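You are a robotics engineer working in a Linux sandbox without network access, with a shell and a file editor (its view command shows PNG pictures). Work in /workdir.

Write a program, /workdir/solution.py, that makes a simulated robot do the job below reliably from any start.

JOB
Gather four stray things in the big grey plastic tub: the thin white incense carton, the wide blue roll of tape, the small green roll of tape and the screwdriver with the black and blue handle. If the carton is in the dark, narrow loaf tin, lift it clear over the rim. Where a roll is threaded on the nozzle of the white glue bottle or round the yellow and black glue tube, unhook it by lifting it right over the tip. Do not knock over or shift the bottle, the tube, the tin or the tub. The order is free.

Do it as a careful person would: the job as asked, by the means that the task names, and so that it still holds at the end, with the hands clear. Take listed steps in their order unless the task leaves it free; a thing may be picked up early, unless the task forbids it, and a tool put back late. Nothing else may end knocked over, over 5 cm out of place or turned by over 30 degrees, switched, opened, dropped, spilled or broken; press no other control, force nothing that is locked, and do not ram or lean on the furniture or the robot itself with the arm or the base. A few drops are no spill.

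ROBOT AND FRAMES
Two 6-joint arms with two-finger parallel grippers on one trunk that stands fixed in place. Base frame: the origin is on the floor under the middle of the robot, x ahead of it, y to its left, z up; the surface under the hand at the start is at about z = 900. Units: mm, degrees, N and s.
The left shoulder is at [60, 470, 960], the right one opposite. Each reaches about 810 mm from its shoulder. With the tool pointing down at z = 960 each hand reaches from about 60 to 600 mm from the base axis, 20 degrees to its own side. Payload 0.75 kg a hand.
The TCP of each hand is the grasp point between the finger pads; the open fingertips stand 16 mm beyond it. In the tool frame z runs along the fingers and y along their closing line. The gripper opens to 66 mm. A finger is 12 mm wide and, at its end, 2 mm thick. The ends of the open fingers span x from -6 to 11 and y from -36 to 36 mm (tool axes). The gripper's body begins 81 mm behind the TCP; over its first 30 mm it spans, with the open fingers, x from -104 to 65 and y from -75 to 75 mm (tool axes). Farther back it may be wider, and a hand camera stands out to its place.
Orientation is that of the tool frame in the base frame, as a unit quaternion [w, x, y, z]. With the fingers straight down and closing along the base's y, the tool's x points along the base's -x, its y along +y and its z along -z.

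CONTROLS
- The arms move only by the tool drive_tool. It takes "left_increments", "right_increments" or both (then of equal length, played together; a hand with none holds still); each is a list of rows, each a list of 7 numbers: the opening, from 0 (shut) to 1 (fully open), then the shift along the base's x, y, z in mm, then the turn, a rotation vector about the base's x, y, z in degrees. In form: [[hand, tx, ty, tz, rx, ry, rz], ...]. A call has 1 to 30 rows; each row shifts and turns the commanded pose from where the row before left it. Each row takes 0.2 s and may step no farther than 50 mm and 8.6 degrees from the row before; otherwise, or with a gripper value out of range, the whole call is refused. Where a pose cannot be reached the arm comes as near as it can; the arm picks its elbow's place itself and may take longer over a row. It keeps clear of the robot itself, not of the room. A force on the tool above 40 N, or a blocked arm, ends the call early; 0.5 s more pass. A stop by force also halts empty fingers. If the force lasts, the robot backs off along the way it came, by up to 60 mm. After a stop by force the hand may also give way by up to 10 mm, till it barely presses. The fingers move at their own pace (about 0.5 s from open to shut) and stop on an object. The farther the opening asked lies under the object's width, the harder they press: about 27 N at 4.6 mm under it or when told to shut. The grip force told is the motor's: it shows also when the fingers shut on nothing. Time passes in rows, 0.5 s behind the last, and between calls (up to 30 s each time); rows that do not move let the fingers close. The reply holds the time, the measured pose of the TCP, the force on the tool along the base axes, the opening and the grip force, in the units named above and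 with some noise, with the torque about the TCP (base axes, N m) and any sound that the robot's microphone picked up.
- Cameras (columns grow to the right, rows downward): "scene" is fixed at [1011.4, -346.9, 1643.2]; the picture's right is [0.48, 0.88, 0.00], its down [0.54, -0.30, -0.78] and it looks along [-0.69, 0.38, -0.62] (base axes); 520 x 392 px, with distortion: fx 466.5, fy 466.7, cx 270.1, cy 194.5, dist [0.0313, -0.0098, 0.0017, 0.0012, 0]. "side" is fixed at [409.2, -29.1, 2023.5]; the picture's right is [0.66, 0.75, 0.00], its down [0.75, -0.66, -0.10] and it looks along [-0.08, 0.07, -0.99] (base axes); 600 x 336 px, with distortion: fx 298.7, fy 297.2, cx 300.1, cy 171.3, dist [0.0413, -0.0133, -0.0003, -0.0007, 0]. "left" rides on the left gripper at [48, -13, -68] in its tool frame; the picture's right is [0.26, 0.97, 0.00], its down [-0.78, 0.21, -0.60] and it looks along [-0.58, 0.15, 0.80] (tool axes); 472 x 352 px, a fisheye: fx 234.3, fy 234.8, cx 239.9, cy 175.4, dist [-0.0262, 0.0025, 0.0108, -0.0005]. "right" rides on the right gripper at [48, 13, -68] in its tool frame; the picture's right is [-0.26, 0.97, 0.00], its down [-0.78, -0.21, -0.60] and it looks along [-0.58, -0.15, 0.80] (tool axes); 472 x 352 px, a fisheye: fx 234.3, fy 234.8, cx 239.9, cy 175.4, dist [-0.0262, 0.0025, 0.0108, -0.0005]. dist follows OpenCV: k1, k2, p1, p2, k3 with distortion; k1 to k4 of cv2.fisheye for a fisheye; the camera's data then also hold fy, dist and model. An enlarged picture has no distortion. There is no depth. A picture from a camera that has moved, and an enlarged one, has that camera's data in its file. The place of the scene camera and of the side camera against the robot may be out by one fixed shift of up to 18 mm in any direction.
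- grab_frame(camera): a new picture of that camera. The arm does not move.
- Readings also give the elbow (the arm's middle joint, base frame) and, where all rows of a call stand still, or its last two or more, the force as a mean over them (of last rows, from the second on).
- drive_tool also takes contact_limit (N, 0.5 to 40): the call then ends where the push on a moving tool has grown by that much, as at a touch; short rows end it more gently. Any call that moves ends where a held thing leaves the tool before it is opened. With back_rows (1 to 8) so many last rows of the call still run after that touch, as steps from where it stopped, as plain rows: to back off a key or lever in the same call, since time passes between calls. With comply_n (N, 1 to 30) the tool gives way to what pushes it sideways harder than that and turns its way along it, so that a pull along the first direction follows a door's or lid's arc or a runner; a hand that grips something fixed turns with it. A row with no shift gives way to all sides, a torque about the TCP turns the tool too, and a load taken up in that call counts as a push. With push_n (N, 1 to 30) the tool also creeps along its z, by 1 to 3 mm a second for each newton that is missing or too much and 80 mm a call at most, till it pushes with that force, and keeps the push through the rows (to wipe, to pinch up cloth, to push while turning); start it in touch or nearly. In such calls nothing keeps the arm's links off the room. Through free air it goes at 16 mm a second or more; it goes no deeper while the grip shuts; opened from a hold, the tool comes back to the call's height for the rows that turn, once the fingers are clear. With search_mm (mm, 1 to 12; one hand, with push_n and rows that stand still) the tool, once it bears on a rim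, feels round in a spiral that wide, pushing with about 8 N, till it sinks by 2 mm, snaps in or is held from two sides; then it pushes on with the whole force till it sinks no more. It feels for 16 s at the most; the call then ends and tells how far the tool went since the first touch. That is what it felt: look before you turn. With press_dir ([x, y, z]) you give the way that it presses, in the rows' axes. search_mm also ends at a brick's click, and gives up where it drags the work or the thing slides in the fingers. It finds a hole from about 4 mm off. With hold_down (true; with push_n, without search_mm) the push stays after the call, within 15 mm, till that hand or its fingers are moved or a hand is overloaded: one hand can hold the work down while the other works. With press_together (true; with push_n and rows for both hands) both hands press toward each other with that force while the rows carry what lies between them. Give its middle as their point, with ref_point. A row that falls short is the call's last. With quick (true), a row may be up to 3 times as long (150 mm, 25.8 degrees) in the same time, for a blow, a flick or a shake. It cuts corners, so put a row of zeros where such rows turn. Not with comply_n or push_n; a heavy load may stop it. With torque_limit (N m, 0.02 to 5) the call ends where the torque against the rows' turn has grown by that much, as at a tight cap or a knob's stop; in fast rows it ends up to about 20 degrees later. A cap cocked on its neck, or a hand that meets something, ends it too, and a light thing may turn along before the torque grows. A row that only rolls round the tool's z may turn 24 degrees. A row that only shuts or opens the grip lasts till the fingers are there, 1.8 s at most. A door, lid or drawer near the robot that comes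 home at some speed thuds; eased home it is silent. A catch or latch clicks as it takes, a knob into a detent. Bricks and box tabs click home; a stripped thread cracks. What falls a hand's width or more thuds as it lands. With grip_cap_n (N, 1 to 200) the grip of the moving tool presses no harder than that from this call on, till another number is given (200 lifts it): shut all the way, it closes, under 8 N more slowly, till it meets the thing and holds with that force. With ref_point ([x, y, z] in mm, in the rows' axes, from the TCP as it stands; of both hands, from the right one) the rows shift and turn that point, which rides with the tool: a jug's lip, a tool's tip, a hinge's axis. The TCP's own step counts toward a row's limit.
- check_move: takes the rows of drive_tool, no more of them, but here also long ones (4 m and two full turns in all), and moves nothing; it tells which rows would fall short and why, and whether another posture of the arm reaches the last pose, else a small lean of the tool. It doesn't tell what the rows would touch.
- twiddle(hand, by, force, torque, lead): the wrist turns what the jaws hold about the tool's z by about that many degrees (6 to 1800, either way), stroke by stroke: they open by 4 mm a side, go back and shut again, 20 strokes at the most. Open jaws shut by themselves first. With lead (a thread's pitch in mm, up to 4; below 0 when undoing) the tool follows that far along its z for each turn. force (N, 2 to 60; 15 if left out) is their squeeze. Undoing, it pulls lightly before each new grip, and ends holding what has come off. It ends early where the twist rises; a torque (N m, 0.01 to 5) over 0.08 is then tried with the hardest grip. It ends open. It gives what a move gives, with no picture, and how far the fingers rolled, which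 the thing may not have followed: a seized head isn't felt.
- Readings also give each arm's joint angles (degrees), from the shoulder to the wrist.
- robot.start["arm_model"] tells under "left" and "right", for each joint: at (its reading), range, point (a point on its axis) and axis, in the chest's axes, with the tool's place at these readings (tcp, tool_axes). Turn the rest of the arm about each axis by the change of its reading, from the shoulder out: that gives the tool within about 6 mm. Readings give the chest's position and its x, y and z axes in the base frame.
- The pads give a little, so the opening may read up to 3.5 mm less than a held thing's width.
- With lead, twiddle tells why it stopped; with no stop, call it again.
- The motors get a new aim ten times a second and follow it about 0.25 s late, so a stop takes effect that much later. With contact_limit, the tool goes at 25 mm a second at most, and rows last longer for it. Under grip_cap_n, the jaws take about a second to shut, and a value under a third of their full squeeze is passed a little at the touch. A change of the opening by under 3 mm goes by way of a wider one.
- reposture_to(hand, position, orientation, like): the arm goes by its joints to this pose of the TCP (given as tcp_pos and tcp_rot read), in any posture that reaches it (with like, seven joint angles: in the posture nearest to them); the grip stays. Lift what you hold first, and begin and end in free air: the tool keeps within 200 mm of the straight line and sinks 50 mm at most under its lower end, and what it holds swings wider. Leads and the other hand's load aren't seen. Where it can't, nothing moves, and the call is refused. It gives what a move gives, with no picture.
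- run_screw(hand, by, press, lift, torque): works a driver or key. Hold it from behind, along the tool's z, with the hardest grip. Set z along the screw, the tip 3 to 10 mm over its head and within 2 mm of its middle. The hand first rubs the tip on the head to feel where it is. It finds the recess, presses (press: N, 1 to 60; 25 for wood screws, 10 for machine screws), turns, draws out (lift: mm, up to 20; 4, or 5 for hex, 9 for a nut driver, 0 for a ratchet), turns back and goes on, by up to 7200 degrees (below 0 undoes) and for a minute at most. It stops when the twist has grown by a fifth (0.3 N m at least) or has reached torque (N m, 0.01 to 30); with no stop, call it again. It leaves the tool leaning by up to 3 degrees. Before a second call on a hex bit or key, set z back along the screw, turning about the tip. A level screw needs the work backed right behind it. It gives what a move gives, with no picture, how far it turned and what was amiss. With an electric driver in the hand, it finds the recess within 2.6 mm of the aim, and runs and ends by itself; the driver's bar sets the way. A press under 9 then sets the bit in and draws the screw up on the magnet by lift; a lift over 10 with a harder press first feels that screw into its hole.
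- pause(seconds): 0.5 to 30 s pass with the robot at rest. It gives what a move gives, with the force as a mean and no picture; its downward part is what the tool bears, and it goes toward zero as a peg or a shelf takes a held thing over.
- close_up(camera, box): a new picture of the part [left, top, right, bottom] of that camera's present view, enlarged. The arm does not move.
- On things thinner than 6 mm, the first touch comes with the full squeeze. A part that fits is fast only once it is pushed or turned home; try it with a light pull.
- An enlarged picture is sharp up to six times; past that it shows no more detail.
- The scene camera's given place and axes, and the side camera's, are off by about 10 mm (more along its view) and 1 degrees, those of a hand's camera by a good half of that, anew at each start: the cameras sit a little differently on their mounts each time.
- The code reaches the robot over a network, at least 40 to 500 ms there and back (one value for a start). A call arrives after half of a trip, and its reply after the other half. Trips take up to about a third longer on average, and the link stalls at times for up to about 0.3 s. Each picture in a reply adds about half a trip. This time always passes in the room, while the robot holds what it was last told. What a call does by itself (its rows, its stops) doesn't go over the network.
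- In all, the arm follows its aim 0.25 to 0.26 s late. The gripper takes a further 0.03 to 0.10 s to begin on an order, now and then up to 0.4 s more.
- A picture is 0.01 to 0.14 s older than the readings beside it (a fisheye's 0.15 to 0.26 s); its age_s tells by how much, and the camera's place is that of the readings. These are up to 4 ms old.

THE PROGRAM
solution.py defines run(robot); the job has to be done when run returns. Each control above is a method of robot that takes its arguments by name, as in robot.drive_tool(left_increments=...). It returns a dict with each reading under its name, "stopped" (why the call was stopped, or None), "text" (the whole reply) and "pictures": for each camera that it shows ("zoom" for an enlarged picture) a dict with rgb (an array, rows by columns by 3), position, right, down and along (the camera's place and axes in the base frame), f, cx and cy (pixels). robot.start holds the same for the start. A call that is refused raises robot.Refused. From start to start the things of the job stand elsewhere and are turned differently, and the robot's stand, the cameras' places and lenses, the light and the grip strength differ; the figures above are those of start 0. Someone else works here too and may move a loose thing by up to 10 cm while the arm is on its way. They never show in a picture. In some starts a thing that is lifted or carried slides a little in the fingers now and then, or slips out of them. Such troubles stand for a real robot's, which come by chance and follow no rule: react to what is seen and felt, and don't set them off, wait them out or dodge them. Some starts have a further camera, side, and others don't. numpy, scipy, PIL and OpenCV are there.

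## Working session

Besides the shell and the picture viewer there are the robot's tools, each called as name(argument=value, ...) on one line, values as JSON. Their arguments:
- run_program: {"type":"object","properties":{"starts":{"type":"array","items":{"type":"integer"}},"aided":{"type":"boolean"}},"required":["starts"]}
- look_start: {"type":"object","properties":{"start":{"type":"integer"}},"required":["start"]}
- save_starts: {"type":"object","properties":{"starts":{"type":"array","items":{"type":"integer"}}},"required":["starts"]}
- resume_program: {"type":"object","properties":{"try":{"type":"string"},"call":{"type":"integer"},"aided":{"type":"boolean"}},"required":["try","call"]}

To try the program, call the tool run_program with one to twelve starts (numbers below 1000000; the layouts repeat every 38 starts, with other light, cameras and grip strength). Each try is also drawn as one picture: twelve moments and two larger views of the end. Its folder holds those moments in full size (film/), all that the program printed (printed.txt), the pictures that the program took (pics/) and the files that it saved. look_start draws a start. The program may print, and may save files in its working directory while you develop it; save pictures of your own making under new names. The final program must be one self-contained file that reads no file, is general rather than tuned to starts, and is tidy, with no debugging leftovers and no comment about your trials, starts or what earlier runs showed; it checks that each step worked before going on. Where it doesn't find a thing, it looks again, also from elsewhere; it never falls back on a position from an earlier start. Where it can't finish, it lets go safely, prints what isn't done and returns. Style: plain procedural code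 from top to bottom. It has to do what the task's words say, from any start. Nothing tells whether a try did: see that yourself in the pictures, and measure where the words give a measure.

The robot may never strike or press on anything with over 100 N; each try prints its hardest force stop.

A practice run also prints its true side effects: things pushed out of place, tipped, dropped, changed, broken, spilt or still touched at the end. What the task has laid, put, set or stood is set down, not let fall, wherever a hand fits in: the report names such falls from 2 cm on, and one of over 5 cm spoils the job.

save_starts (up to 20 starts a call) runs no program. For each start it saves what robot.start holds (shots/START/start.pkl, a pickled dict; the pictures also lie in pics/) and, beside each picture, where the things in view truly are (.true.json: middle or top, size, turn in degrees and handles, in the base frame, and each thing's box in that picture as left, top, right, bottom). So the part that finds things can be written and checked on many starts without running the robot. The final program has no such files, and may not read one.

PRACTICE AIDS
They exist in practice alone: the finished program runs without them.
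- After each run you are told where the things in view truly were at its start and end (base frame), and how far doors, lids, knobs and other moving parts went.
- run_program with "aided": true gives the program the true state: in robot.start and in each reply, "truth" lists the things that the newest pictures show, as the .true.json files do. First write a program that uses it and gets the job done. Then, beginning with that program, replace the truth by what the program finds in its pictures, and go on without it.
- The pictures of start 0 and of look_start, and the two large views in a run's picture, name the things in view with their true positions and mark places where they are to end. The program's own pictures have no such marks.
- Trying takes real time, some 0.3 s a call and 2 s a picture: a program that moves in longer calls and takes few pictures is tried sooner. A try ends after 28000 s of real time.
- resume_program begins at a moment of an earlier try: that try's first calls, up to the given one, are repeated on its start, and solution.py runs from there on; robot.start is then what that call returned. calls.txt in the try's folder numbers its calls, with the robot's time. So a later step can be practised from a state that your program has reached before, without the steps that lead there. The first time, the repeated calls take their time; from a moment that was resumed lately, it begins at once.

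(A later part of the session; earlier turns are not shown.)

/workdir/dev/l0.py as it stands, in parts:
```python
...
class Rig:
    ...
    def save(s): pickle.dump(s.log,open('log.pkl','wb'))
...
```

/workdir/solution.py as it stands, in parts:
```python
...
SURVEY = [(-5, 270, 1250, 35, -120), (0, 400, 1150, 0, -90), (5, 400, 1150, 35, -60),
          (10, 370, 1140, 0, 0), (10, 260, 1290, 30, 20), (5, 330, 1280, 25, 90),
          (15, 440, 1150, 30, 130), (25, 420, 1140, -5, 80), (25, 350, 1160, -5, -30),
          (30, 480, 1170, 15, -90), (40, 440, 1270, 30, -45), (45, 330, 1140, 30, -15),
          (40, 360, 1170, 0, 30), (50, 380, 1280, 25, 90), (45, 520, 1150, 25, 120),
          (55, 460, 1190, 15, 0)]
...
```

View /tmp/ends.png

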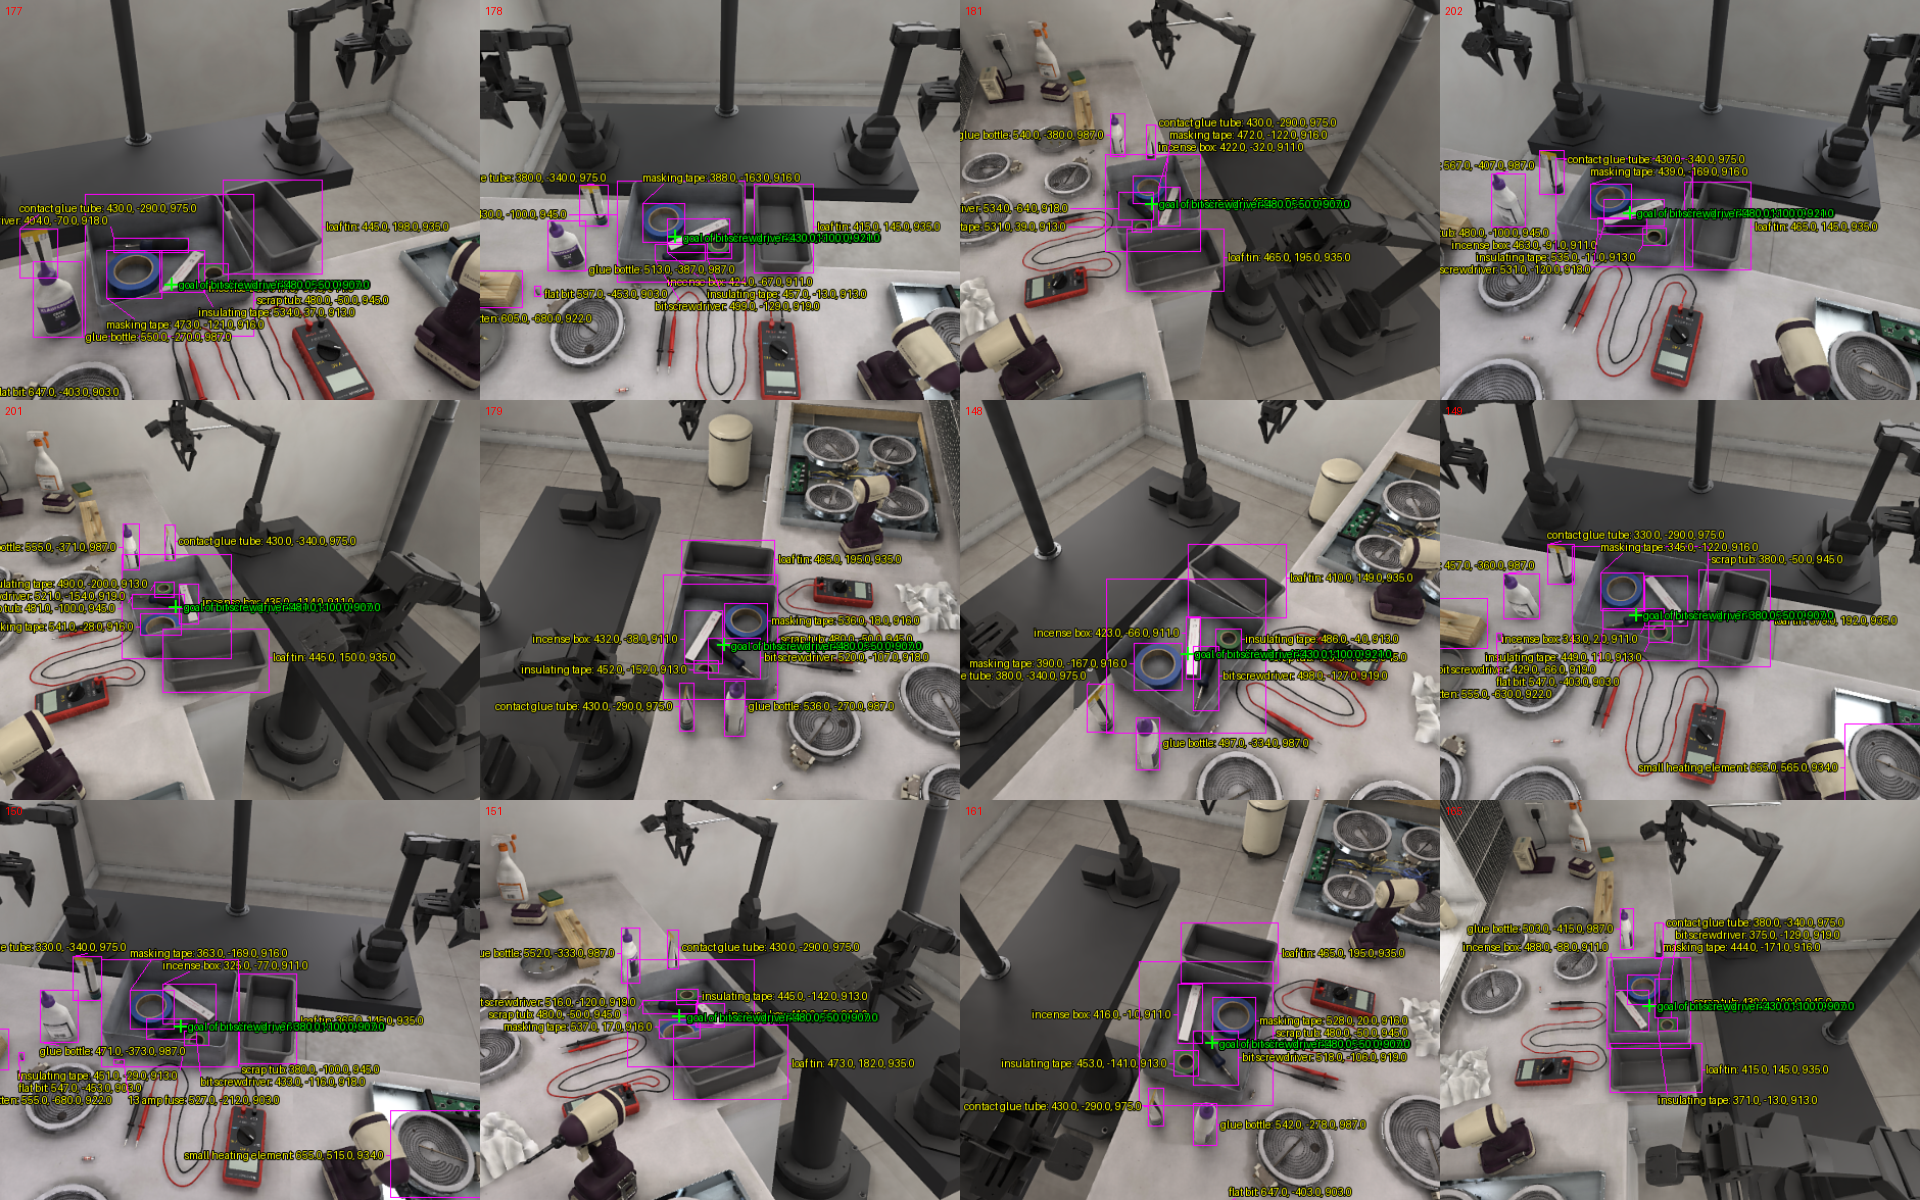

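run_program(starts=[152,154,156,158,159,162,166,168,169,170,180,184], aided=false)

```text
start 152: the program ran to its end; ended at 365 s after 212 calls; force stops 0; side effects: none; picture: runs/044_start152/film.png
truly, at the start (base frame, mm): incense box middle [349.0, 139.0, 911.0], turned -87.0 degrees; scrap tub middle [380.0, -100.0, 945.0], turned -90.0 degrees; insulating tape middle [454.0, -334.0, 1030.0], turned -115.0 degrees; masking tape middle [340.0, -357.0, 912.0], turned -90.0 degrees; bit screwdriver middle [572.0, 353.0, 914.0], turned 108.0 degrees; contact glue tube middle [330.0, -340.0, 975.0], turned -90.0 degrees; glue bottle middle [454.0, -334.0, 987.0], turned -115.0 degrees; loaf tin middle [365.0, 140.0, 935.0], turned 3.0 degrees; small heating element middle [655.0, 515.0, 934.0], turned 80.0 degrees
truly, at the end (base frame, mm): incense box middle [333.0, -68.0, 911.0], turned -30.0 degrees; scrap tub middle [380.0, -100.0, 945.0], turned -90.0 degrees; insulating tape middle [444.0, -21.0, 913.0], turned -98.0 degrees; masking tape middle [365.0, -172.0, 916.0], turned 27.0 degrees; bit screwdriver middle [433.0, -117.0, 918.0], turned 29.0 degrees; contact glue tube middle [330.0, -340.0, 975.0], turned -90.0 degrees; glue bottle middle [454.0, -334.0, 987.0], turned -115.0 degrees; loaf tin middle [365.0, 140.0, 935.0], turned 3.0 degrees; support batten middle [555.0, -680.0, 922.0], turned -90.0 degrees; small heating element middle [655.0, 515.0, 934.0], turned 80.0 degrees
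truly, parts that move: driver trigger slides from 0 (shut) to 8 (open) mm: -0 at the start, -0 to -0 on the way, -0 at the end; driver chuck turns from 0 (shut) to 360 (open) degrees: -0 at the start, -0 to -0 on the way, -0 at the end; direction switch slides from -4 (shut) to 4 (open) mm: -0 at the start, -0 to -0 on the way, -0 at the end; top tool drawer slides from 0 (shut) to 420 (open) mm: 0 at the start, 0 to 0 on the way, 0 at the end; meter dial turns from 0 (shut) to 165 (open) degrees: 0 at the start, 0 to 0 on the way, 0 at the end
blue roll: set down in the tub
screwdriver: set down in the tub
carton: set down in the tub
green roll: set down in the tub
All four things are in the tub.

start 154: the program ran to its end; ended at 390 s after 217 calls; force stops 0; side effects: none; picture: runs/044_start154/film.png
truly, at the start (base frame, mm): incense box middle [377.0, 260.0, 911.0], turned 95.0 degrees; scrap tub middle [380.0, 0.0, 945.0], turned -90.0 degrees; insulating tape middle [455.0, -236.0, 1030.0], turned 122.0 degrees; masking tape middle [340.0, -257.0, 912.0], turned -90.0 degrees; bit screwdriver middle [572.0, 453.0, 914.0], turned 108.0 degrees; contact glue tube middle [330.0, -240.0, 975.0], turned -90.0 degrees; glue bottle middle [455.0, -236.0, 987.0], turned 121.0 degrees; loaf tin middle [361.0, 259.0, 935.0], turned -175.0 degrees; support batten middle [555.0, -580.0, 922.0], turned -90.0 degrees; flat bit middle [547.0, -353.0, 903.0], turned -50.0 degrees; red lead plug middle [623.0, 208.0, 943.0], turned -90.0 degrees; black lead plug middle [623.0, 232.0, 943.0], turned -90.0 degrees; black test lead middle [607.0, 102.0, 905.0]; case screw middle [666.0, -433.0, 908.0], turned -10.0 degrees
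truly, at the end (base frame, mm): incense box middle [390.0, 34.0, 911.0], turned 79.0 degrees; scrap tub middle [380.0, 0.0, 945.0], turned -90.0 degrees; insulating tape middle [442.0, -47.0, 913.0], turned 100.0 degrees; masking tape middle [337.0, -56.0, 916.0], turned -15.0 degrees; bit screwdriver middle [379.0, 91.0, 918.0], turned -91.0 degrees; contact glue tube middle [330.0, -240.0, 975.0], turned -90.0 degrees; glue bottle middle [455.0, -236.0, 987.0], turned 121.0 degrees; loaf tin middle [361.0, 259.0, 935.0], turned -175.0 degrees; support batten middle [555.0, -580.0, 922.0], turned -90.0 degrees; flat bit middle [547.0, -353.0, 903.0], turned -50.0 degrees; impact driver middle [740.0, 434.0, 1039.0], turned -67.0 degrees; direction switch middle [749.0, 436.0, 1088.0], slid to -0.0 (shut -4.0, open 4.0)
truly, parts that move: direction switch slides from -4 (shut) to 4 (open) mm: -0 at the start, -0 to -0 on the way, -0 at the end; driver trigger slides from 0 (shut) to 8 (open) mm: -0 at the start, -0 to -0 on the way, -0 at the end; driver chuck turns from 0 (shut) to 360 (open) degrees: -0 at the start, -0 to -0 on the way, -0 at the end; meter dial turns from 0 (shut) to 165 (open) degrees: 0 at the start, 0 to 0 on the way, 0 at the end; battery release button turns from 0 (shut) to 14 (open) degrees: -0 at the start, -0 to -0 on the way, -0 at the end
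blue roll: set down in the tub
screwdriver: set down in the tub
carton: set down in the tub
green roll: set down in the tub
All four things are in the tub.

start 156: the program ran to its end; ended at 409 s after 213 calls; force stops 0; side effects: none; picture: runs/044_start156/film.png
truly, at the start (base frame, mm): incense box middle [349.0, 145.0, 911.0], turned -90.0 degrees; scrap tub middle [380.0, -100.0, 945.0], turned -90.0 degrees; insulating tape middle [437.0, -318.0, 1030.0], turned 80.0 degrees; masking tape middle [340.0, -357.0, 912.0], turned -90.0 degrees; bit screwdriver middle [572.0, 353.0, 914.0], turned 108.0 degrees; contact glue tube middle [330.0, -340.0, 975.0], turned -90.0 degrees; glue bottle middle [437.0, -318.0, 987.0], turned 79.0 degrees; loaf tin middle [365.0, 145.0, 935.0], turned 0.0 degrees; 13 amp fuse middle [527.0, -212.0, 903.0], turned -10.0 degrees; small heating element middle [655.0, 515.0, 934.0], turned 80.0 degrees
truly, at the end (base frame, mm): incense box middle [336.0, -67.0, 911.0], turned 150.0 degrees; scrap tub middle [380.0, -100.0, 945.0], turned -90.0 degrees; insulating tape middle [451.0, -30.0, 913.0], turned 94.0 degrees; masking tape middle [363.0, -171.0, 916.0], turned 14.0 degrees; bit screwdriver middle [435.0, -119.0, 918.0], turned 29.0 degrees; contact glue tube middle [330.0, -340.0, 975.0], turned -90.0 degrees; glue bottle middle [437.0, -318.0, 987.0], turned 79.0 degrees; loaf tin middle [365.0, 145.0, 935.0], turned 0.0 degrees; flat bit middle [547.0, -453.0, 903.0], turned -50.0 degrees; support batten middle [555.0, -680.0, 922.0], turned -90.0 degrees; small heating element middle [655.0, 515.0, 934.0], turned 80.0 degrees; 13 amp fuse middle [527.0, -212.0, 903.0],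 turned -10.0 degrees
truly, parts that move: direction switch slides from -4 (shut) to 4 (open) mm: -0 at the start, -0 to -0 on the way, -0 at the end; driver trigger slides from 0 (shut) to 8 (open) mm: -0 at the start, -0 to -0 on the way, -0 at the end; driver chuck turns from 0 (shut) to 360 (open) degrees: -0 at the start, -0 to -0 on the way, -0 at the end; meter dial turns from 0 (shut) to 165 (open) degrees: 0 at the start, 0 to 0 on the way, 0 at the end; top tool drawer slides from 0 (shut) to 420 (open) mm: 0 at the start, 0 to 0 on the way, 0 at the end
blue roll: set down in the tub
screwdriver: set down in the tub
carton: set down in the tub
green roll: set down in the tub
All four things are in the tub.

start 158: the program ran to its end; ended at 383 s after 217 calls; force stops 0; side effects: none; picture: runs/044_start158/film.png
truly, at the start (base frame, mm): incense box middle [352.0, 231.0, 911.0], turned -91.0 degrees; scrap tub middle [380.0, 0.0, 945.0], turned -90.0 degrees; insulating tape middle [451.0, -303.0, 1030.0], turned 75.0 degrees; masking tape middle [340.0, -257.0, 912.0], turned -90.0 degrees; bit screwdriver middle [572.0, 453.0, 914.0], turned 108.0 degrees; contact glue tube middle [330.0, -240.0, 975.0], turned -90.0 degrees; glue bottle middle [451.0, -303.0, 987.0], turned 75.0 degrees; loaf tin middle [368.0, 231.0, 935.0], turned -1.0 degrees; support batten middle [555.0, -580.0, 922.0], turned -90.0 degrees; flat bit middle [547.0, -353.0, 903.0], turned -50.0 degrees
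truly, at the end (base frame, mm): incense box middle [326.0, 37.0, 911.0], turned 174.0 degrees; scrap tub middle [380.0, 0.0, 945.0], turned -90.0 degrees; insulating tape middle [352.0, -90.0, 913.0], turned -64.0 degrees; masking tape middle [421.0, 74.0, 916.0], turned -121.0 degrees; bit screwdriver middle [414.0, -54.0, 919.0], turned 41.0 degrees; contact glue tube middle [330.0, -240.0, 975.0], turned -90.0 degrees; glue bottle middle [451.0, -303.0, 987.0], turned 75.0 degrees; loaf tin middle [368.0, 231.0, 935.0], turned -1.0 degrees; support batten middle [555.0, -580.0, 922.0], turned -90.0 degrees; impact driver middle [740.0, 434.0, 1039.0], turned -67.0 degrees
truly, parts that move: direction switch slides from -4 (shut) to 4 (open) mm: -0 at the start, -0 to -0 on the way, -0 at the end; driver trigger slides from 0 (shut) to 8 (open) mm: -0 at the start, -0 to -0 on the way, -0 at the end; driver chuck turns from 0 (shut) to 360 (open) degrees: -0 at the start, -0 to -0 on the way, -0 at the end; meter dial turns from 0 (shut) to 165 (open) degrees: 0 at the start, 0 to 0 on the way, 0 at the end; top tool drawer slides from 0 (shut) to 420 (open) mm: 0 at the start, 0 to 0 on the way, 0 at the end; battery release button turns from 0 (shut) to 14 (open) degrees: -0 at the start, -0 to -0 on the way, -0 at the end; spare battery release button turns from 0 (shut) to 14 (open) degrees: -0 at the start, -0 to -0 on the way, -0 at the end
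blue roll: set down in the tub
screwdriver: set down in the tub
carton: set down in the tub
green roll: set down in the tub
All four things are in the tub.

start 159: the program ran to its end; ended at 490 s after 272 calls; force stops 0; side effects: none; picture: runs/044_start159/film.png
truly, at the start (base frame, mm): incense box middle [449.0, 245.0, 911.0], turned -90.0 degrees; scrap tub middle [480.0, 0.0, 945.0], turned -90.0 degrees; insulating tape middle [548.0, -206.0, 1030.0], turned -119.0 degrees; masking tape middle [440.0, -257.0, 912.0], turned -90.0 degrees; bit screwdriver middle [672.0, 453.0, 914.0], turned 108.0 degrees; contact glue tube middle [430.0, -240.0, 975.0], turned -90.0 degrees; glue bottle middle [548.0, -206.0, 987.0], turned -119.0 degrees; loaf tin middle [465.0, 245.0, 935.0], turned 0.0 degrees; support batten middle [655.0, -580.0, 922.0], turned -90.0 degrees
truly, at the end (base frame, mm): incense box middle [475.0, 30.0, 911.0], turned -90.0 degrees; scrap tub middle [480.0, 0.0, 945.0], turned -90.0 degrees; insulating tape middle [431.0, -31.0, 913.0], turned -22.0 degrees; masking tape middle [526.0, -60.0, 916.0], turned -106.0 degrees; bit screwdriver middle [471.0, 91.0, 919.0], turned 103.0 degrees; contact glue tube middle [430.0, -240.0, 975.0], turned -90.0 degrees; glue bottle middle [548.0, -206.0, 987.0], turned -119.0 degrees; loaf tin middle [465.0, 245.0, 935.0], turned 0.0 degrees; support batten middle [655.0, -580.0, 922.0], turned -90.0 degrees
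truly, parts that move: driver trigger slides from 0 (shut) to 8 (open) mm: -0 at the start, -0 to -0 on the way, -0 at the end; direction switch slides from -4 (shut) to 4 (open) mm: -0 at the start, -0 to -0 on the way, -0 at the end; meter dial turns from 0 (shut) to 165 (open) degrees: 0 at the start, 0 to 0 on the way, 0 at the end; driver chuck turns from 0 (shut) to 360 (open) degrees: -0 at the start, -0 to -0 on the way, -0 at the end; top tool drawer slides from 0 (shut) to 420 (open) mm: 0 at the start, 0 to 0 on the way, 0 at the end; second tool drawer slides from 0 (shut) to 420 (open) mm: 0 at the start, 0 to 0 on the way, 0 at the end
blue roll: it is not where it was
blue roll: set down in the tub
screwdriver: set down in the tub
carton: set down in the tub
green roll: set down in the tub
All four things are in the tub.

start 162: the program ran to its end; ended at 433 s after 218 calls; force stops 0; side effects: none; picture: runs/044_start162/film.png
truly, at the start (base frame, mm): incense box middle [399.0, 195.0, 911.0], turned -90.0 degrees; scrap tub middle [430.0, -50.0, 945.0], turned -90.0 degrees; insulating tape middle [513.0, -296.0, 1030.0], turned -178.0 degrees; masking tape middle [390.0, -307.0, 912.0], turned -90.0 degrees; bit screwdriver middle [622.0, 403.0, 914.0], turned 108.0 degrees; contact glue tube middle [380.0, -290.0, 975.0], turned -90.0 degrees; glue bottle middle [513.0, -296.0, 987.0], turned -179.0 degrees; loaf tin middle [415.0, 195.0, 935.0], turned 0.0 degrees; support batten middle [605.0, -630.0, 922.0], turned -90.0 degrees
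truly, at the end (base frame, mm): incense box middle [421.0, -14.0, 911.0], turned -150.0 degrees; scrap tub middle [430.0, -50.0, 945.0], turned -90.0 degrees; insulating tape middle [468.0, 47.0, 913.0], turned -135.0 degrees; masking tape middle [385.0, -114.0, 916.0], turned -10.0 degrees; bit screwdriver middle [497.0, -76.0, 919.0], turned 18.0 degrees; contact glue tube middle [380.0, -290.0, 975.0], turned -90.0 degrees; glue bottle middle [513.0, -296.0, 987.0], turned -178.0 degrees; loaf tin middle [415.0, 195.0, 935.0], turned 0.0 degrees; support batten middle [605.0, -630.0, 922.0], turned -90.0 degrees
truly, parts that move: driver trigger slides from 0 (shut) to 8 (open) mm: -0 at the start, -0 to -0 on the way, -0 at the end; direction switch slides from -4 (shut) to 4 (open) mm: -0 at the start, -0 to -0 on the way, -0 at the end; driver chuck turns from 0 (shut) to 360 (open) degrees: -0 at the start, -0 to -0 on the way, -0 at the end; meter dial turns from 0 (shut) to 165 (open) degrees: 0 at the start, 0 to 0 on the way, 0 at the end; top tool drawer slides from 0 (shut) to 420 (open) mm: 0 at the start, 0 to 0 on the way, 0 at the end; second tool drawer slides from 0 (shut) to 420 (open) mm: 0 at the start, 0 to 0 on the way, 0 at the end
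blue roll: set down in the tub
screwdriver: set down in the tub
carton: set down in the tub
green roll: set down in the tub
All four things are in the tub.

start 166: the program ran to its end; ended at 366 s after 212 calls; force stops 0; side effects: none; picture: runs/044_start166/film.png
truly, at the start (base frame, mm): incense box middle [399.0, 195.0, 911.0], turned -90.0 degrees; scrap tub middle [430.0, -50.0, 945.0], turned -90.0 degrees; insulating tape middle [509.0, -249.0, 1030.0], turned -174.0 degrees; masking tape middle [390.0, -307.0, 912.0], turned -90.0 degrees; bit screwdriver middle [622.0, 403.0, 914.0], turned 108.0 degrees; contact glue tube middle [380.0, -290.0, 975.0], turned -90.0 degrees; glue bottle middle [509.0, -249.0, 987.0], turned -174.0 degrees; loaf tin middle [415.0, 195.0, 935.0], turned 0.0 degrees; flat bit middle [597.0, -403.0, 903.0], turned -50.0 degrees; support batten middle [605.0, -630.0, 922.0], turned -90.0 degrees
truly, at the end (base frame, mm): incense box middle [403.0, 24.0, 911.0], turned -55.0 degrees; scrap tub middle [430.0, -50.0, 945.0], turned -90.0 degrees; insulating tape middle [466.0, -17.0, 913.0], turned -139.0 degrees; masking tape middle [473.0, -120.0, 916.0], turned 97.0 degrees; bit screwdriver middle [372.0, -94.0, 918.0], turned -18.0 degrees; contact glue tube middle [380.0, -290.0, 975.0], turned -90.0 degrees; glue bottle middle [509.0, -249.0, 987.0], turned -174.0 degrees; loaf tin middle [415.0, 195.0, 935.0], turned 0.0 degrees; flat bit middle [597.0, -403.0, 903.0], turned -50.0 degrees; support batten middle [605.0, -630.0, 922.0], turned -90.0 degrees
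truly, parts that move: direction switch slides from -4 (shut) to 4 (open) mm: -0 at the start, -0 to -0 on the way, -0 at the end; driver trigger slides from 0 (shut) to 8 (open) mm: -0 at the start, -0 to -0 on the way, -0 at the end; driver chuck turns from 0 (shut) to 360 (open) degrees: -0 at the start, -0 to -0 on the way, -0 at the end; meter dial turns from 0 (shut) to 165 (open) degrees: 0 at the start, 0 to 0 on the way, 0 at the end; top tool drawer slides from 0 (shut) to 420 (open) mm: 0 at the start, 0 to 0 on the way, 0 at the end
blue roll: set down in the tub
screwdriver: set down in the tub
carton: set down in the tub
green roll: set down in the tub
All four things are in the tub.

start 168: the program ran to its end; ended at 489 s after 221 calls; force stops 0; side effects: none; picture: runs/044_start168/film.png
truly, at the start (base frame, mm): incense box middle [349.0, 145.0, 911.0], turned -90.0 degrees; scrap tub middle [355.0, -100.0, 945.0], turned -88.0 degrees; insulating tape middle [437.0, -386.0, 1030.0], turned 95.0 degrees; masking tape middle [340.0, -357.0, 912.0], turned -90.0 degrees; bit screwdriver middle [572.0, 353.0, 914.0], turned 108.0 degrees; contact glue tube middle [330.0, -340.0, 975.0], turned -90.0 degrees; glue bottle middle [437.0, -386.0, 987.0], turned 95.0 degrees; loaf tin middle [365.0, 145.0, 935.0], turned 0.0 degrees; small heating element middle [655.0, 515.0, 934.0], turned 80.0 degrees
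truly, at the end (base frame, mm): incense box middle [382.0, -57.0, 911.0], turned 43.0 degrees; scrap tub middle [355.0, -100.0, 945.0], turned -88.0 degrees; insulating tape middle [406.0, -3.0, 913.0], turned 134.0 degrees; masking tape middle [359.0, -164.0, 916.0], turned 93.0 degrees; bit screwdriver middle [291.0, -101.0, 919.0], turned -17.0 degrees; contact glue tube middle [330.0, -340.0, 975.0], turned -90.0 degrees; glue bottle middle [437.0, -386.0, 987.0], turned 95.0 degrees; loaf tin middle [365.0, 145.0, 935.0], turned 0.0 degrees; cross bit middle [266.0, -185.0, 916.0], turned -17.0 degrees; support batten middle [555.0, -680.0, 922.0], turned -90.0 degrees; small heating element middle [655.0, 515.0, 934.0], turned 80.0 degrees
truly, parts that move: direction switch slides from -4 (shut) to 4 (open) mm: -0 at the start, -0 to -0 on the way, -0 at the end; driver trigger slides from 0 (shut) to 8 (open) mm: -0 at the start, -0 to -0 on the way, -0 at the end; driver chuck turns from 0 (shut) to 360 (open) degrees: -0 at the start, -0 to -0 on the way, -0 at the end; meter dial turns from 0 (shut) to 165 (open) degrees: 0 at the start, 0 to 0 on the way, 0 at the end; battery release button turns from 0 (shut) to 14 (open) degrees: -0 at the start, -0 to -0 on the way, -0 at the end
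blue roll: set down in the tub
screwdriver: set down in the tub
carton: set down in the tub
green roll: set down in the tub
All four things are in the tub.

start 169: the program ran to its end; ended at 394 s after 213 calls; force stops 0; side effects: none; picture: runs/044_start169/film.png
truly, at the start (base frame, mm): incense box middle [349.0, 195.0, 911.0], turned -90.0 degrees; scrap tub middle [353.0, -80.0, 945.0], turned 86.0 degrees; insulating tape middle [458.0, -298.0, 1030.0], turned 143.0 degrees; masking tape middle [340.0, -307.0, 912.0], turned -90.0 degrees; bit screwdriver middle [572.0, 403.0, 914.0], turned 108.0 degrees; contact glue tube middle [330.0, -290.0, 975.0], turned -90.0 degrees; glue bottle middle [458.0, -298.0, 987.0], turned 143.0 degrees; loaf tin middle [365.0, 195.0, 935.0], turned 0.0 degrees; flat bit middle [547.0, -403.0, 903.0], turned -50.0 degrees; support batten middle [555.0, -630.0, 922.0], turned -90.0 degrees; small heating element middle [655.0, 565.0, 934.0], turned 80.0 degrees; cross bit middle [655.0, 431.0, 912.0], turned 108.0 degrees
truly, at the end (base frame, mm): incense box middle [320.0, -23.0, 911.0], turned 134.0 degrees; scrap tub middle [353.0, -80.0, 945.0], turned 86.0 degrees; insulating tape middle [431.0, -18.0, 913.0], turned 150.0 degrees; masking tape middle [315.0, -151.0, 916.0], turned 1.0 degrees; bit screwdriver middle [396.0, -120.0, 918.0], turned 12.0 degrees; contact glue tube middle [330.0, -290.0, 975.0], turned -90.0 degrees; glue bottle middle [458.0, -298.0, 987.0], turned 143.0 degrees; loaf tin middle [365.0, 195.0, 935.0], turned 0.0 degrees; flat bit middle [547.0, -403.0, 903.0], turned -50.0 degrees; support batten middle [555.0, -630.0, 922.0], turned -90.0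 degrees; small heating element middle [655.0, 565.0, 934.0], turned 80.0 degrees; impact driver middle [740.0, 384.0, 1039.0], turned -67.0 degrees
truly, parts that move: driver trigger slides from 0 (shut) to 8 (open) mm: -0 at the start, -0 to -0 on the way, -0 at the end; direction switch slides from -4 (shut) to 4 (open) mm: -0 at the start, -0 to -0 on the way, -0 at the end; driver chuck turns from 0 (shut) to 360 (open) degrees: -0 at the start, -0 to -0 on the way, -0 at the end; meter dial turns from 0 (shut) to 165 (open) degrees: 0 at the start, 0 to 0 on the way, 0 at the end
blue roll: set down in the tub
screwdriver: set down in the tub
carton: set down in the tub
green roll: set down in the tub
All four things are in the tub.

start 170: the program ran to its end; ended at 398 s after 217 calls; force stops 0; side effects: none; picture: runs/044_start170/film.png
truly, at the start (base frame, mm): incense box middle [432.0, 249.0, 911.0], turned -87.0 degrees; scrap tub middle [480.0, 0.0, 945.0], turned -90.0 degrees; insulating tape middle [568.0, -237.0, 1030.0], turned -74.0 degrees; masking tape middle [440.0, -257.0, 912.0], turned -90.0 degrees; bit screwdriver middle [672.0, 453.0, 914.0], turned 108.0 degrees; contact glue tube middle [430.0, -240.0, 975.0], turned -90.0 degrees; glue bottle middle [568.0, -237.0, 987.0], turned -75.0 degrees; loaf tin middle [448.0, 250.0, 935.0], turned 3.0 degrees; support batten middle [655.0, -580.0, 922.0], turned -90.0 degrees
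truly, at the end (base frame, mm): incense box middle [484.0, 24.0, 911.0], turned -101.0 degrees; scrap tub middle [480.0, 0.0, 945.0], turned -90.0 degrees; insulating tape middle [430.0, -29.0, 913.0], turned 30.0 degrees; masking tape middle [532.0, -72.0, 916.0], turned 144.0 degrees; bit screwdriver middle [505.0, 101.0, 918.0], turned 113.0 degrees; contact glue tube middle [430.0, -240.0, 975.0], turned -90.0 degrees; glue bottle middle [568.0, -237.0, 987.0], turned -75.0 degrees; loaf tin middle [448.0, 250.0, 935.0], turned 3.0 degrees
truly, parts that move: direction switch slides from -4 (shut) to 4 (open) mm: -0 at the start, -0 to -0 on the way, -0 at the end; driver trigger slides from 0 (shut) to 8 (open) mm: -0 at the start, -0 to -0 on the way, -0 at the end; meter dial turns from 0 (shut) to 165 (open) degrees: 0 at the start, 0 to 0 on the way, 0 at the end; top tool drawer slides from 0 (shut) to 420 (open) mm: 0 at the start, 0 to 0 on the way, 0 at the end; second tool drawer slides from 0 (shut) to 420 (open) mm: 0 at the start, 0 to 0 on the way, 0 at the end
blue roll: set down in the tub
screwdriver: set down in the tub
carton: set down in the tub
green roll: set down in the tub
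All four things are in the tub.

start 180: the program ran to its end; ended at 369 s after 217 calls; force stops 0; side effects: none; picture: runs/044_start180/film.png
truly, at the start (base frame, mm): incense box middle [399.0, 245.0, 911.0], turned -90.0 degrees; scrap tub middle [401.0, 6.0, 945.0], turned -86.0 degrees; insulating tape middle [508.0, -254.0, 1030.0], turned 141.0 degrees; masking tape middle [390.0, -257.0, 912.0], turned -90.0 degrees; bit screwdriver middle [622.0, 453.0, 914.0], turned 108.0 degrees; contact glue tube middle [380.0, -240.0, 975.0], turned -90.0 degrees; glue bottle middle [508.0, -254.0, 987.0], turned 141.0 degrees; loaf tin middle [415.0, 245.0, 935.0], turned 0.0 degrees; support batten middle [605.0, -580.0, 922.0], turned -90.0 degrees; flat bit middle [597.0, -353.0, 903.0], turned -50.0 degrees
truly, at the end (base frame, mm): incense box middle [400.0, 32.0, 911.0], turned -86.0 degrees; scrap tub middle [401.0, 6.0, 945.0], turned -86.0 degrees; insulating tape middle [353.0, -44.0, 913.0], turned -72.0 degrees; masking tape middle [452.0, -58.0, 916.0], turned 144.0 degrees; bit screwdriver middle [376.0, 91.0, 919.0], turned -100.0 degrees; contact glue tube middle [380.0, -240.0, 975.0], turned -90.0 degrees; glue bottle middle [508.0, -254.0, 987.0], turned 141.0 degrees; loaf tin middle [415.0, 245.0, 935.0], turned 0.0 degrees; support batten middle [605.0, -580.0, 922.0], turned -90.0 degrees; flat bit middle [597.0, -353.0, 903.0], turned -50.0 degrees
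truly, parts that move: driver trigger slides from 0 (shut) to 8 (open) mm: -0 at the start, -0 to -0 on the way, -0 at the end; direction switch slides from -4 (shut) to 4 (open) mm: -0 at the start, -0 to -0 on the way, -0 at the end; driver chuck turns from 0 (shut) to 360 (open) degrees: -0 at the start, -0 to -0 on the way, -0 at the end; meter dial turns from 0 (shut) to 165 (open) degrees: 0 at the start, 0 to 0 on the way, 0 at the end; top tool drawer slides from 0 (shut) to 420 (open) mm: 0 at the start, 0 to 0 on the way, 0 at the end; second tool drawer slides from 0 (shut) to 420 (open) mm: 0 at the start, 0 to 0 on the way, 0 at the end
blue roll: set down in the tub
screwdriver: set down in the tub
carton: set down in the tub
green roll: set down in the tub
All four things are in the tub.

start 184: the program ran to its end; ended at 388 s after 219 calls; force stops 0; side effects: none; picture: runs/044_start184/film.png
truly, at the start (base frame, mm): incense box middle [410.0, 242.0, 911.0], turned -94.0 degrees; scrap tub middle [430.0, 0.0, 945.0], turned -90.0 degrees; insulating tape middle [497.0, -345.0, 1030.0], turned -29.0 degrees; masking tape middle [390.0, -257.0, 912.0], turned -90.0 degrees; bit screwdriver middle [622.0, 453.0, 914.0], turned 108.0 degrees; contact glue tube middle [380.0, -240.0, 975.0], turned -90.0 degrees; glue bottle middle [497.0, -345.0, 987.0], turned -29.0 degrees; loaf tin middle [426.0, 241.0, 935.0], turned -5.0 degrees; 13 amp fuse middle [577.0, -112.0, 903.0], turned -10.0 degrees
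truly, at the end (base frame, mm): incense box middle [460.0, 40.0, 911.0], turned -137.0 degrees; scrap tub middle [430.0, 0.0, 945.0], turned -90.0 degrees; insulating tape middle [483.0, 97.0, 913.0], turned -6.0 degrees; masking tape middle [441.0, -61.0, 916.0], turned 136.0 degrees; bit screwdriver middle [362.0, 14.0, 918.0], turned -7.0 degrees; contact glue tube middle [380.0, -240.0, 975.0], turned -90.0 degrees; glue bottle middle [497.0, -345.0, 987.0], turned -29.0 degrees; loaf tin middle [426.0, 241.0, 935.0], turned -4.0 degrees; support batten middle [605.0, -580.0, 922.0], turned -90.0 degrees
truly, parts that move: direction switch slides from -4 (shut) to 4 (open) mm: -0 at the start, -0 to -0 on the way, -0 at the end; driver trigger slides from 0 (shut) to 8 (open) mm: -0 at the start, -0 to -0 on the way, -0 at the end; driver chuck turns from 0 (shut) to 360 (open) degrees: -0 at the start, -0 to -0 on the way, -0 at the end; meter dial turns from 0 (shut) to 165 (open) degrees: 0 at the start, 0 to 0 on the way, 0 at the end; top tool drawer slides from 0 (shut) to 420 (open) mm: 0 at the start, 0 to 0 on the way, 0 at the end
blue roll: set down in the tub
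screwdriver: set down in the tub
carton: set down in the tub
green roll: set down in the tub
All four things are in the tub.
```

```bash
cd /workdir; md5sum solution.py /tmp/final_043.py runs/044_start184/solution.py runs/043_start177/solution.py; grep -nE "open\(|pickle|truth|note\(|TODO|imwrite" solution.py; python - <<'P'
from PIL import Image, ImageDraw
import re
S=[152, 154, 156, 158, 159, 162, 166, 168, 169, 170, 180, 184]
im=Image.new('RGB',(4*480,3*400))
for i,s in enumerate(S):
    p=Image.open(f'runs/044_start{s}/film.png').crop((105,600,585,1000)); ImageDraw.Draw(p).text((5,5),str(s),fill=(255,0,0)); im.paste(p,(i%4*480,i//4*400))
    c=''.join(l.split()[3][0] for l in open(f'runs/044_start{s}/calls.txt'))
    c=c.replace('rr'+'dgg'*16+'d','[SURVEY]').replace('r'+'dg'*16+'d','[ONE-HAND SURVEY]')
    print(s,c.count('[SURVEY]'),c.count('ONE-HAND'))
im.save('/tmp/ends.png')
P
grep -H -v -e "set down in the tub" -e "All four" runs/04[34]_start*/printed.txt
```

```text
c1b74e34d9c371d2131f8e607621d38d  solution.py
c1b74e34d9c371d2131f8e607621d38d  /tmp/final_043.py
c1b74e34d9c371d2131f8e607621d38d  runs/044_start184/solution.py
c1b74e34d9c371d2131f8e607621d38d  runs/043_start177/solution.py
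152 2 0
154 2 0
156 2 0
158 2 0
159 3 0
162 2 0
166 2 0
168 2 0
169 2 0
170 2 0
180 2 0
184 2 0
runs/043_start148/printed.txt:blue roll: it is not where it was
runs/043_start149/printed.txt:carton: it is not where it was
runs/043_start150/printed.txt:blue roll: it is not where it was
runs/043_start150/printed.txt:blue roll: it slipped out of the fingers
runs/043_start151/printed.txt:carton: it slipped out of the fingers
runs/043_start151/printed.txt:carton: it slipped out of the fingers
runs/043_start161/printed.txt:carton: it is not where it was
runs/043_start177/printed.txt:blue roll: it is not where it was
runs/043_start178/printed.txt:carton: it is not where it was
runs/043_start181/printed.txt:blue roll: it is not where it was
runs/044_start159/printed.txt:blue roll: it is not where it was
```

View /tmp/ends.png

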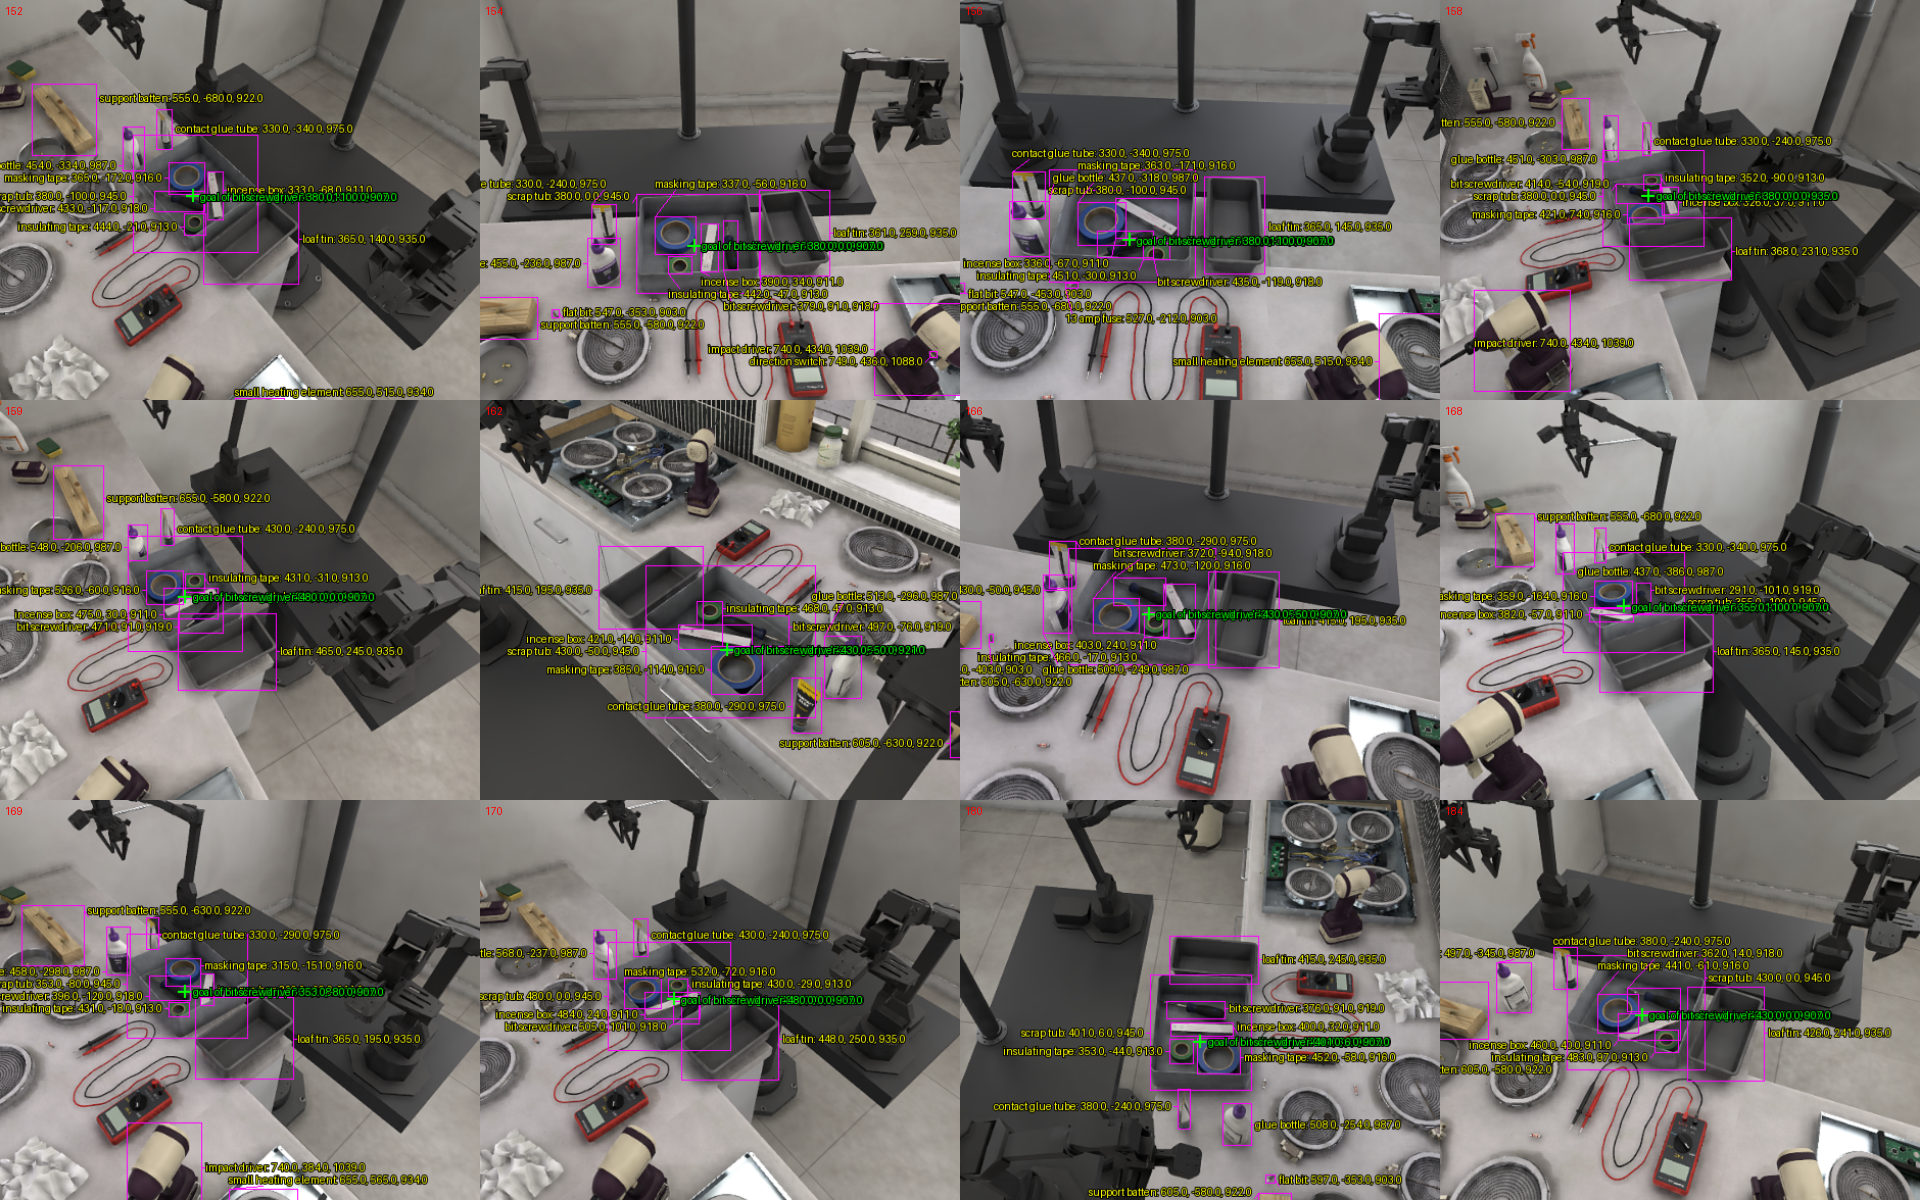

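```bash
cd /workdir && md5sum solution.py /tmp/final_043.py && wc -l solution.py && python3 -c "import ast;ast.parse(open('solution.py').read());print('parses')"; grep -nE "open\(|pickle|np\.load|imread|imwrite|truth" solution.py
```

```text
c1b74e34d9c371d2131f8e607621d38d  solution.py
c1b74e34d9c371d2131f8e607621d38d  /tmp/final_043.py
1455 solution.py
parses
```

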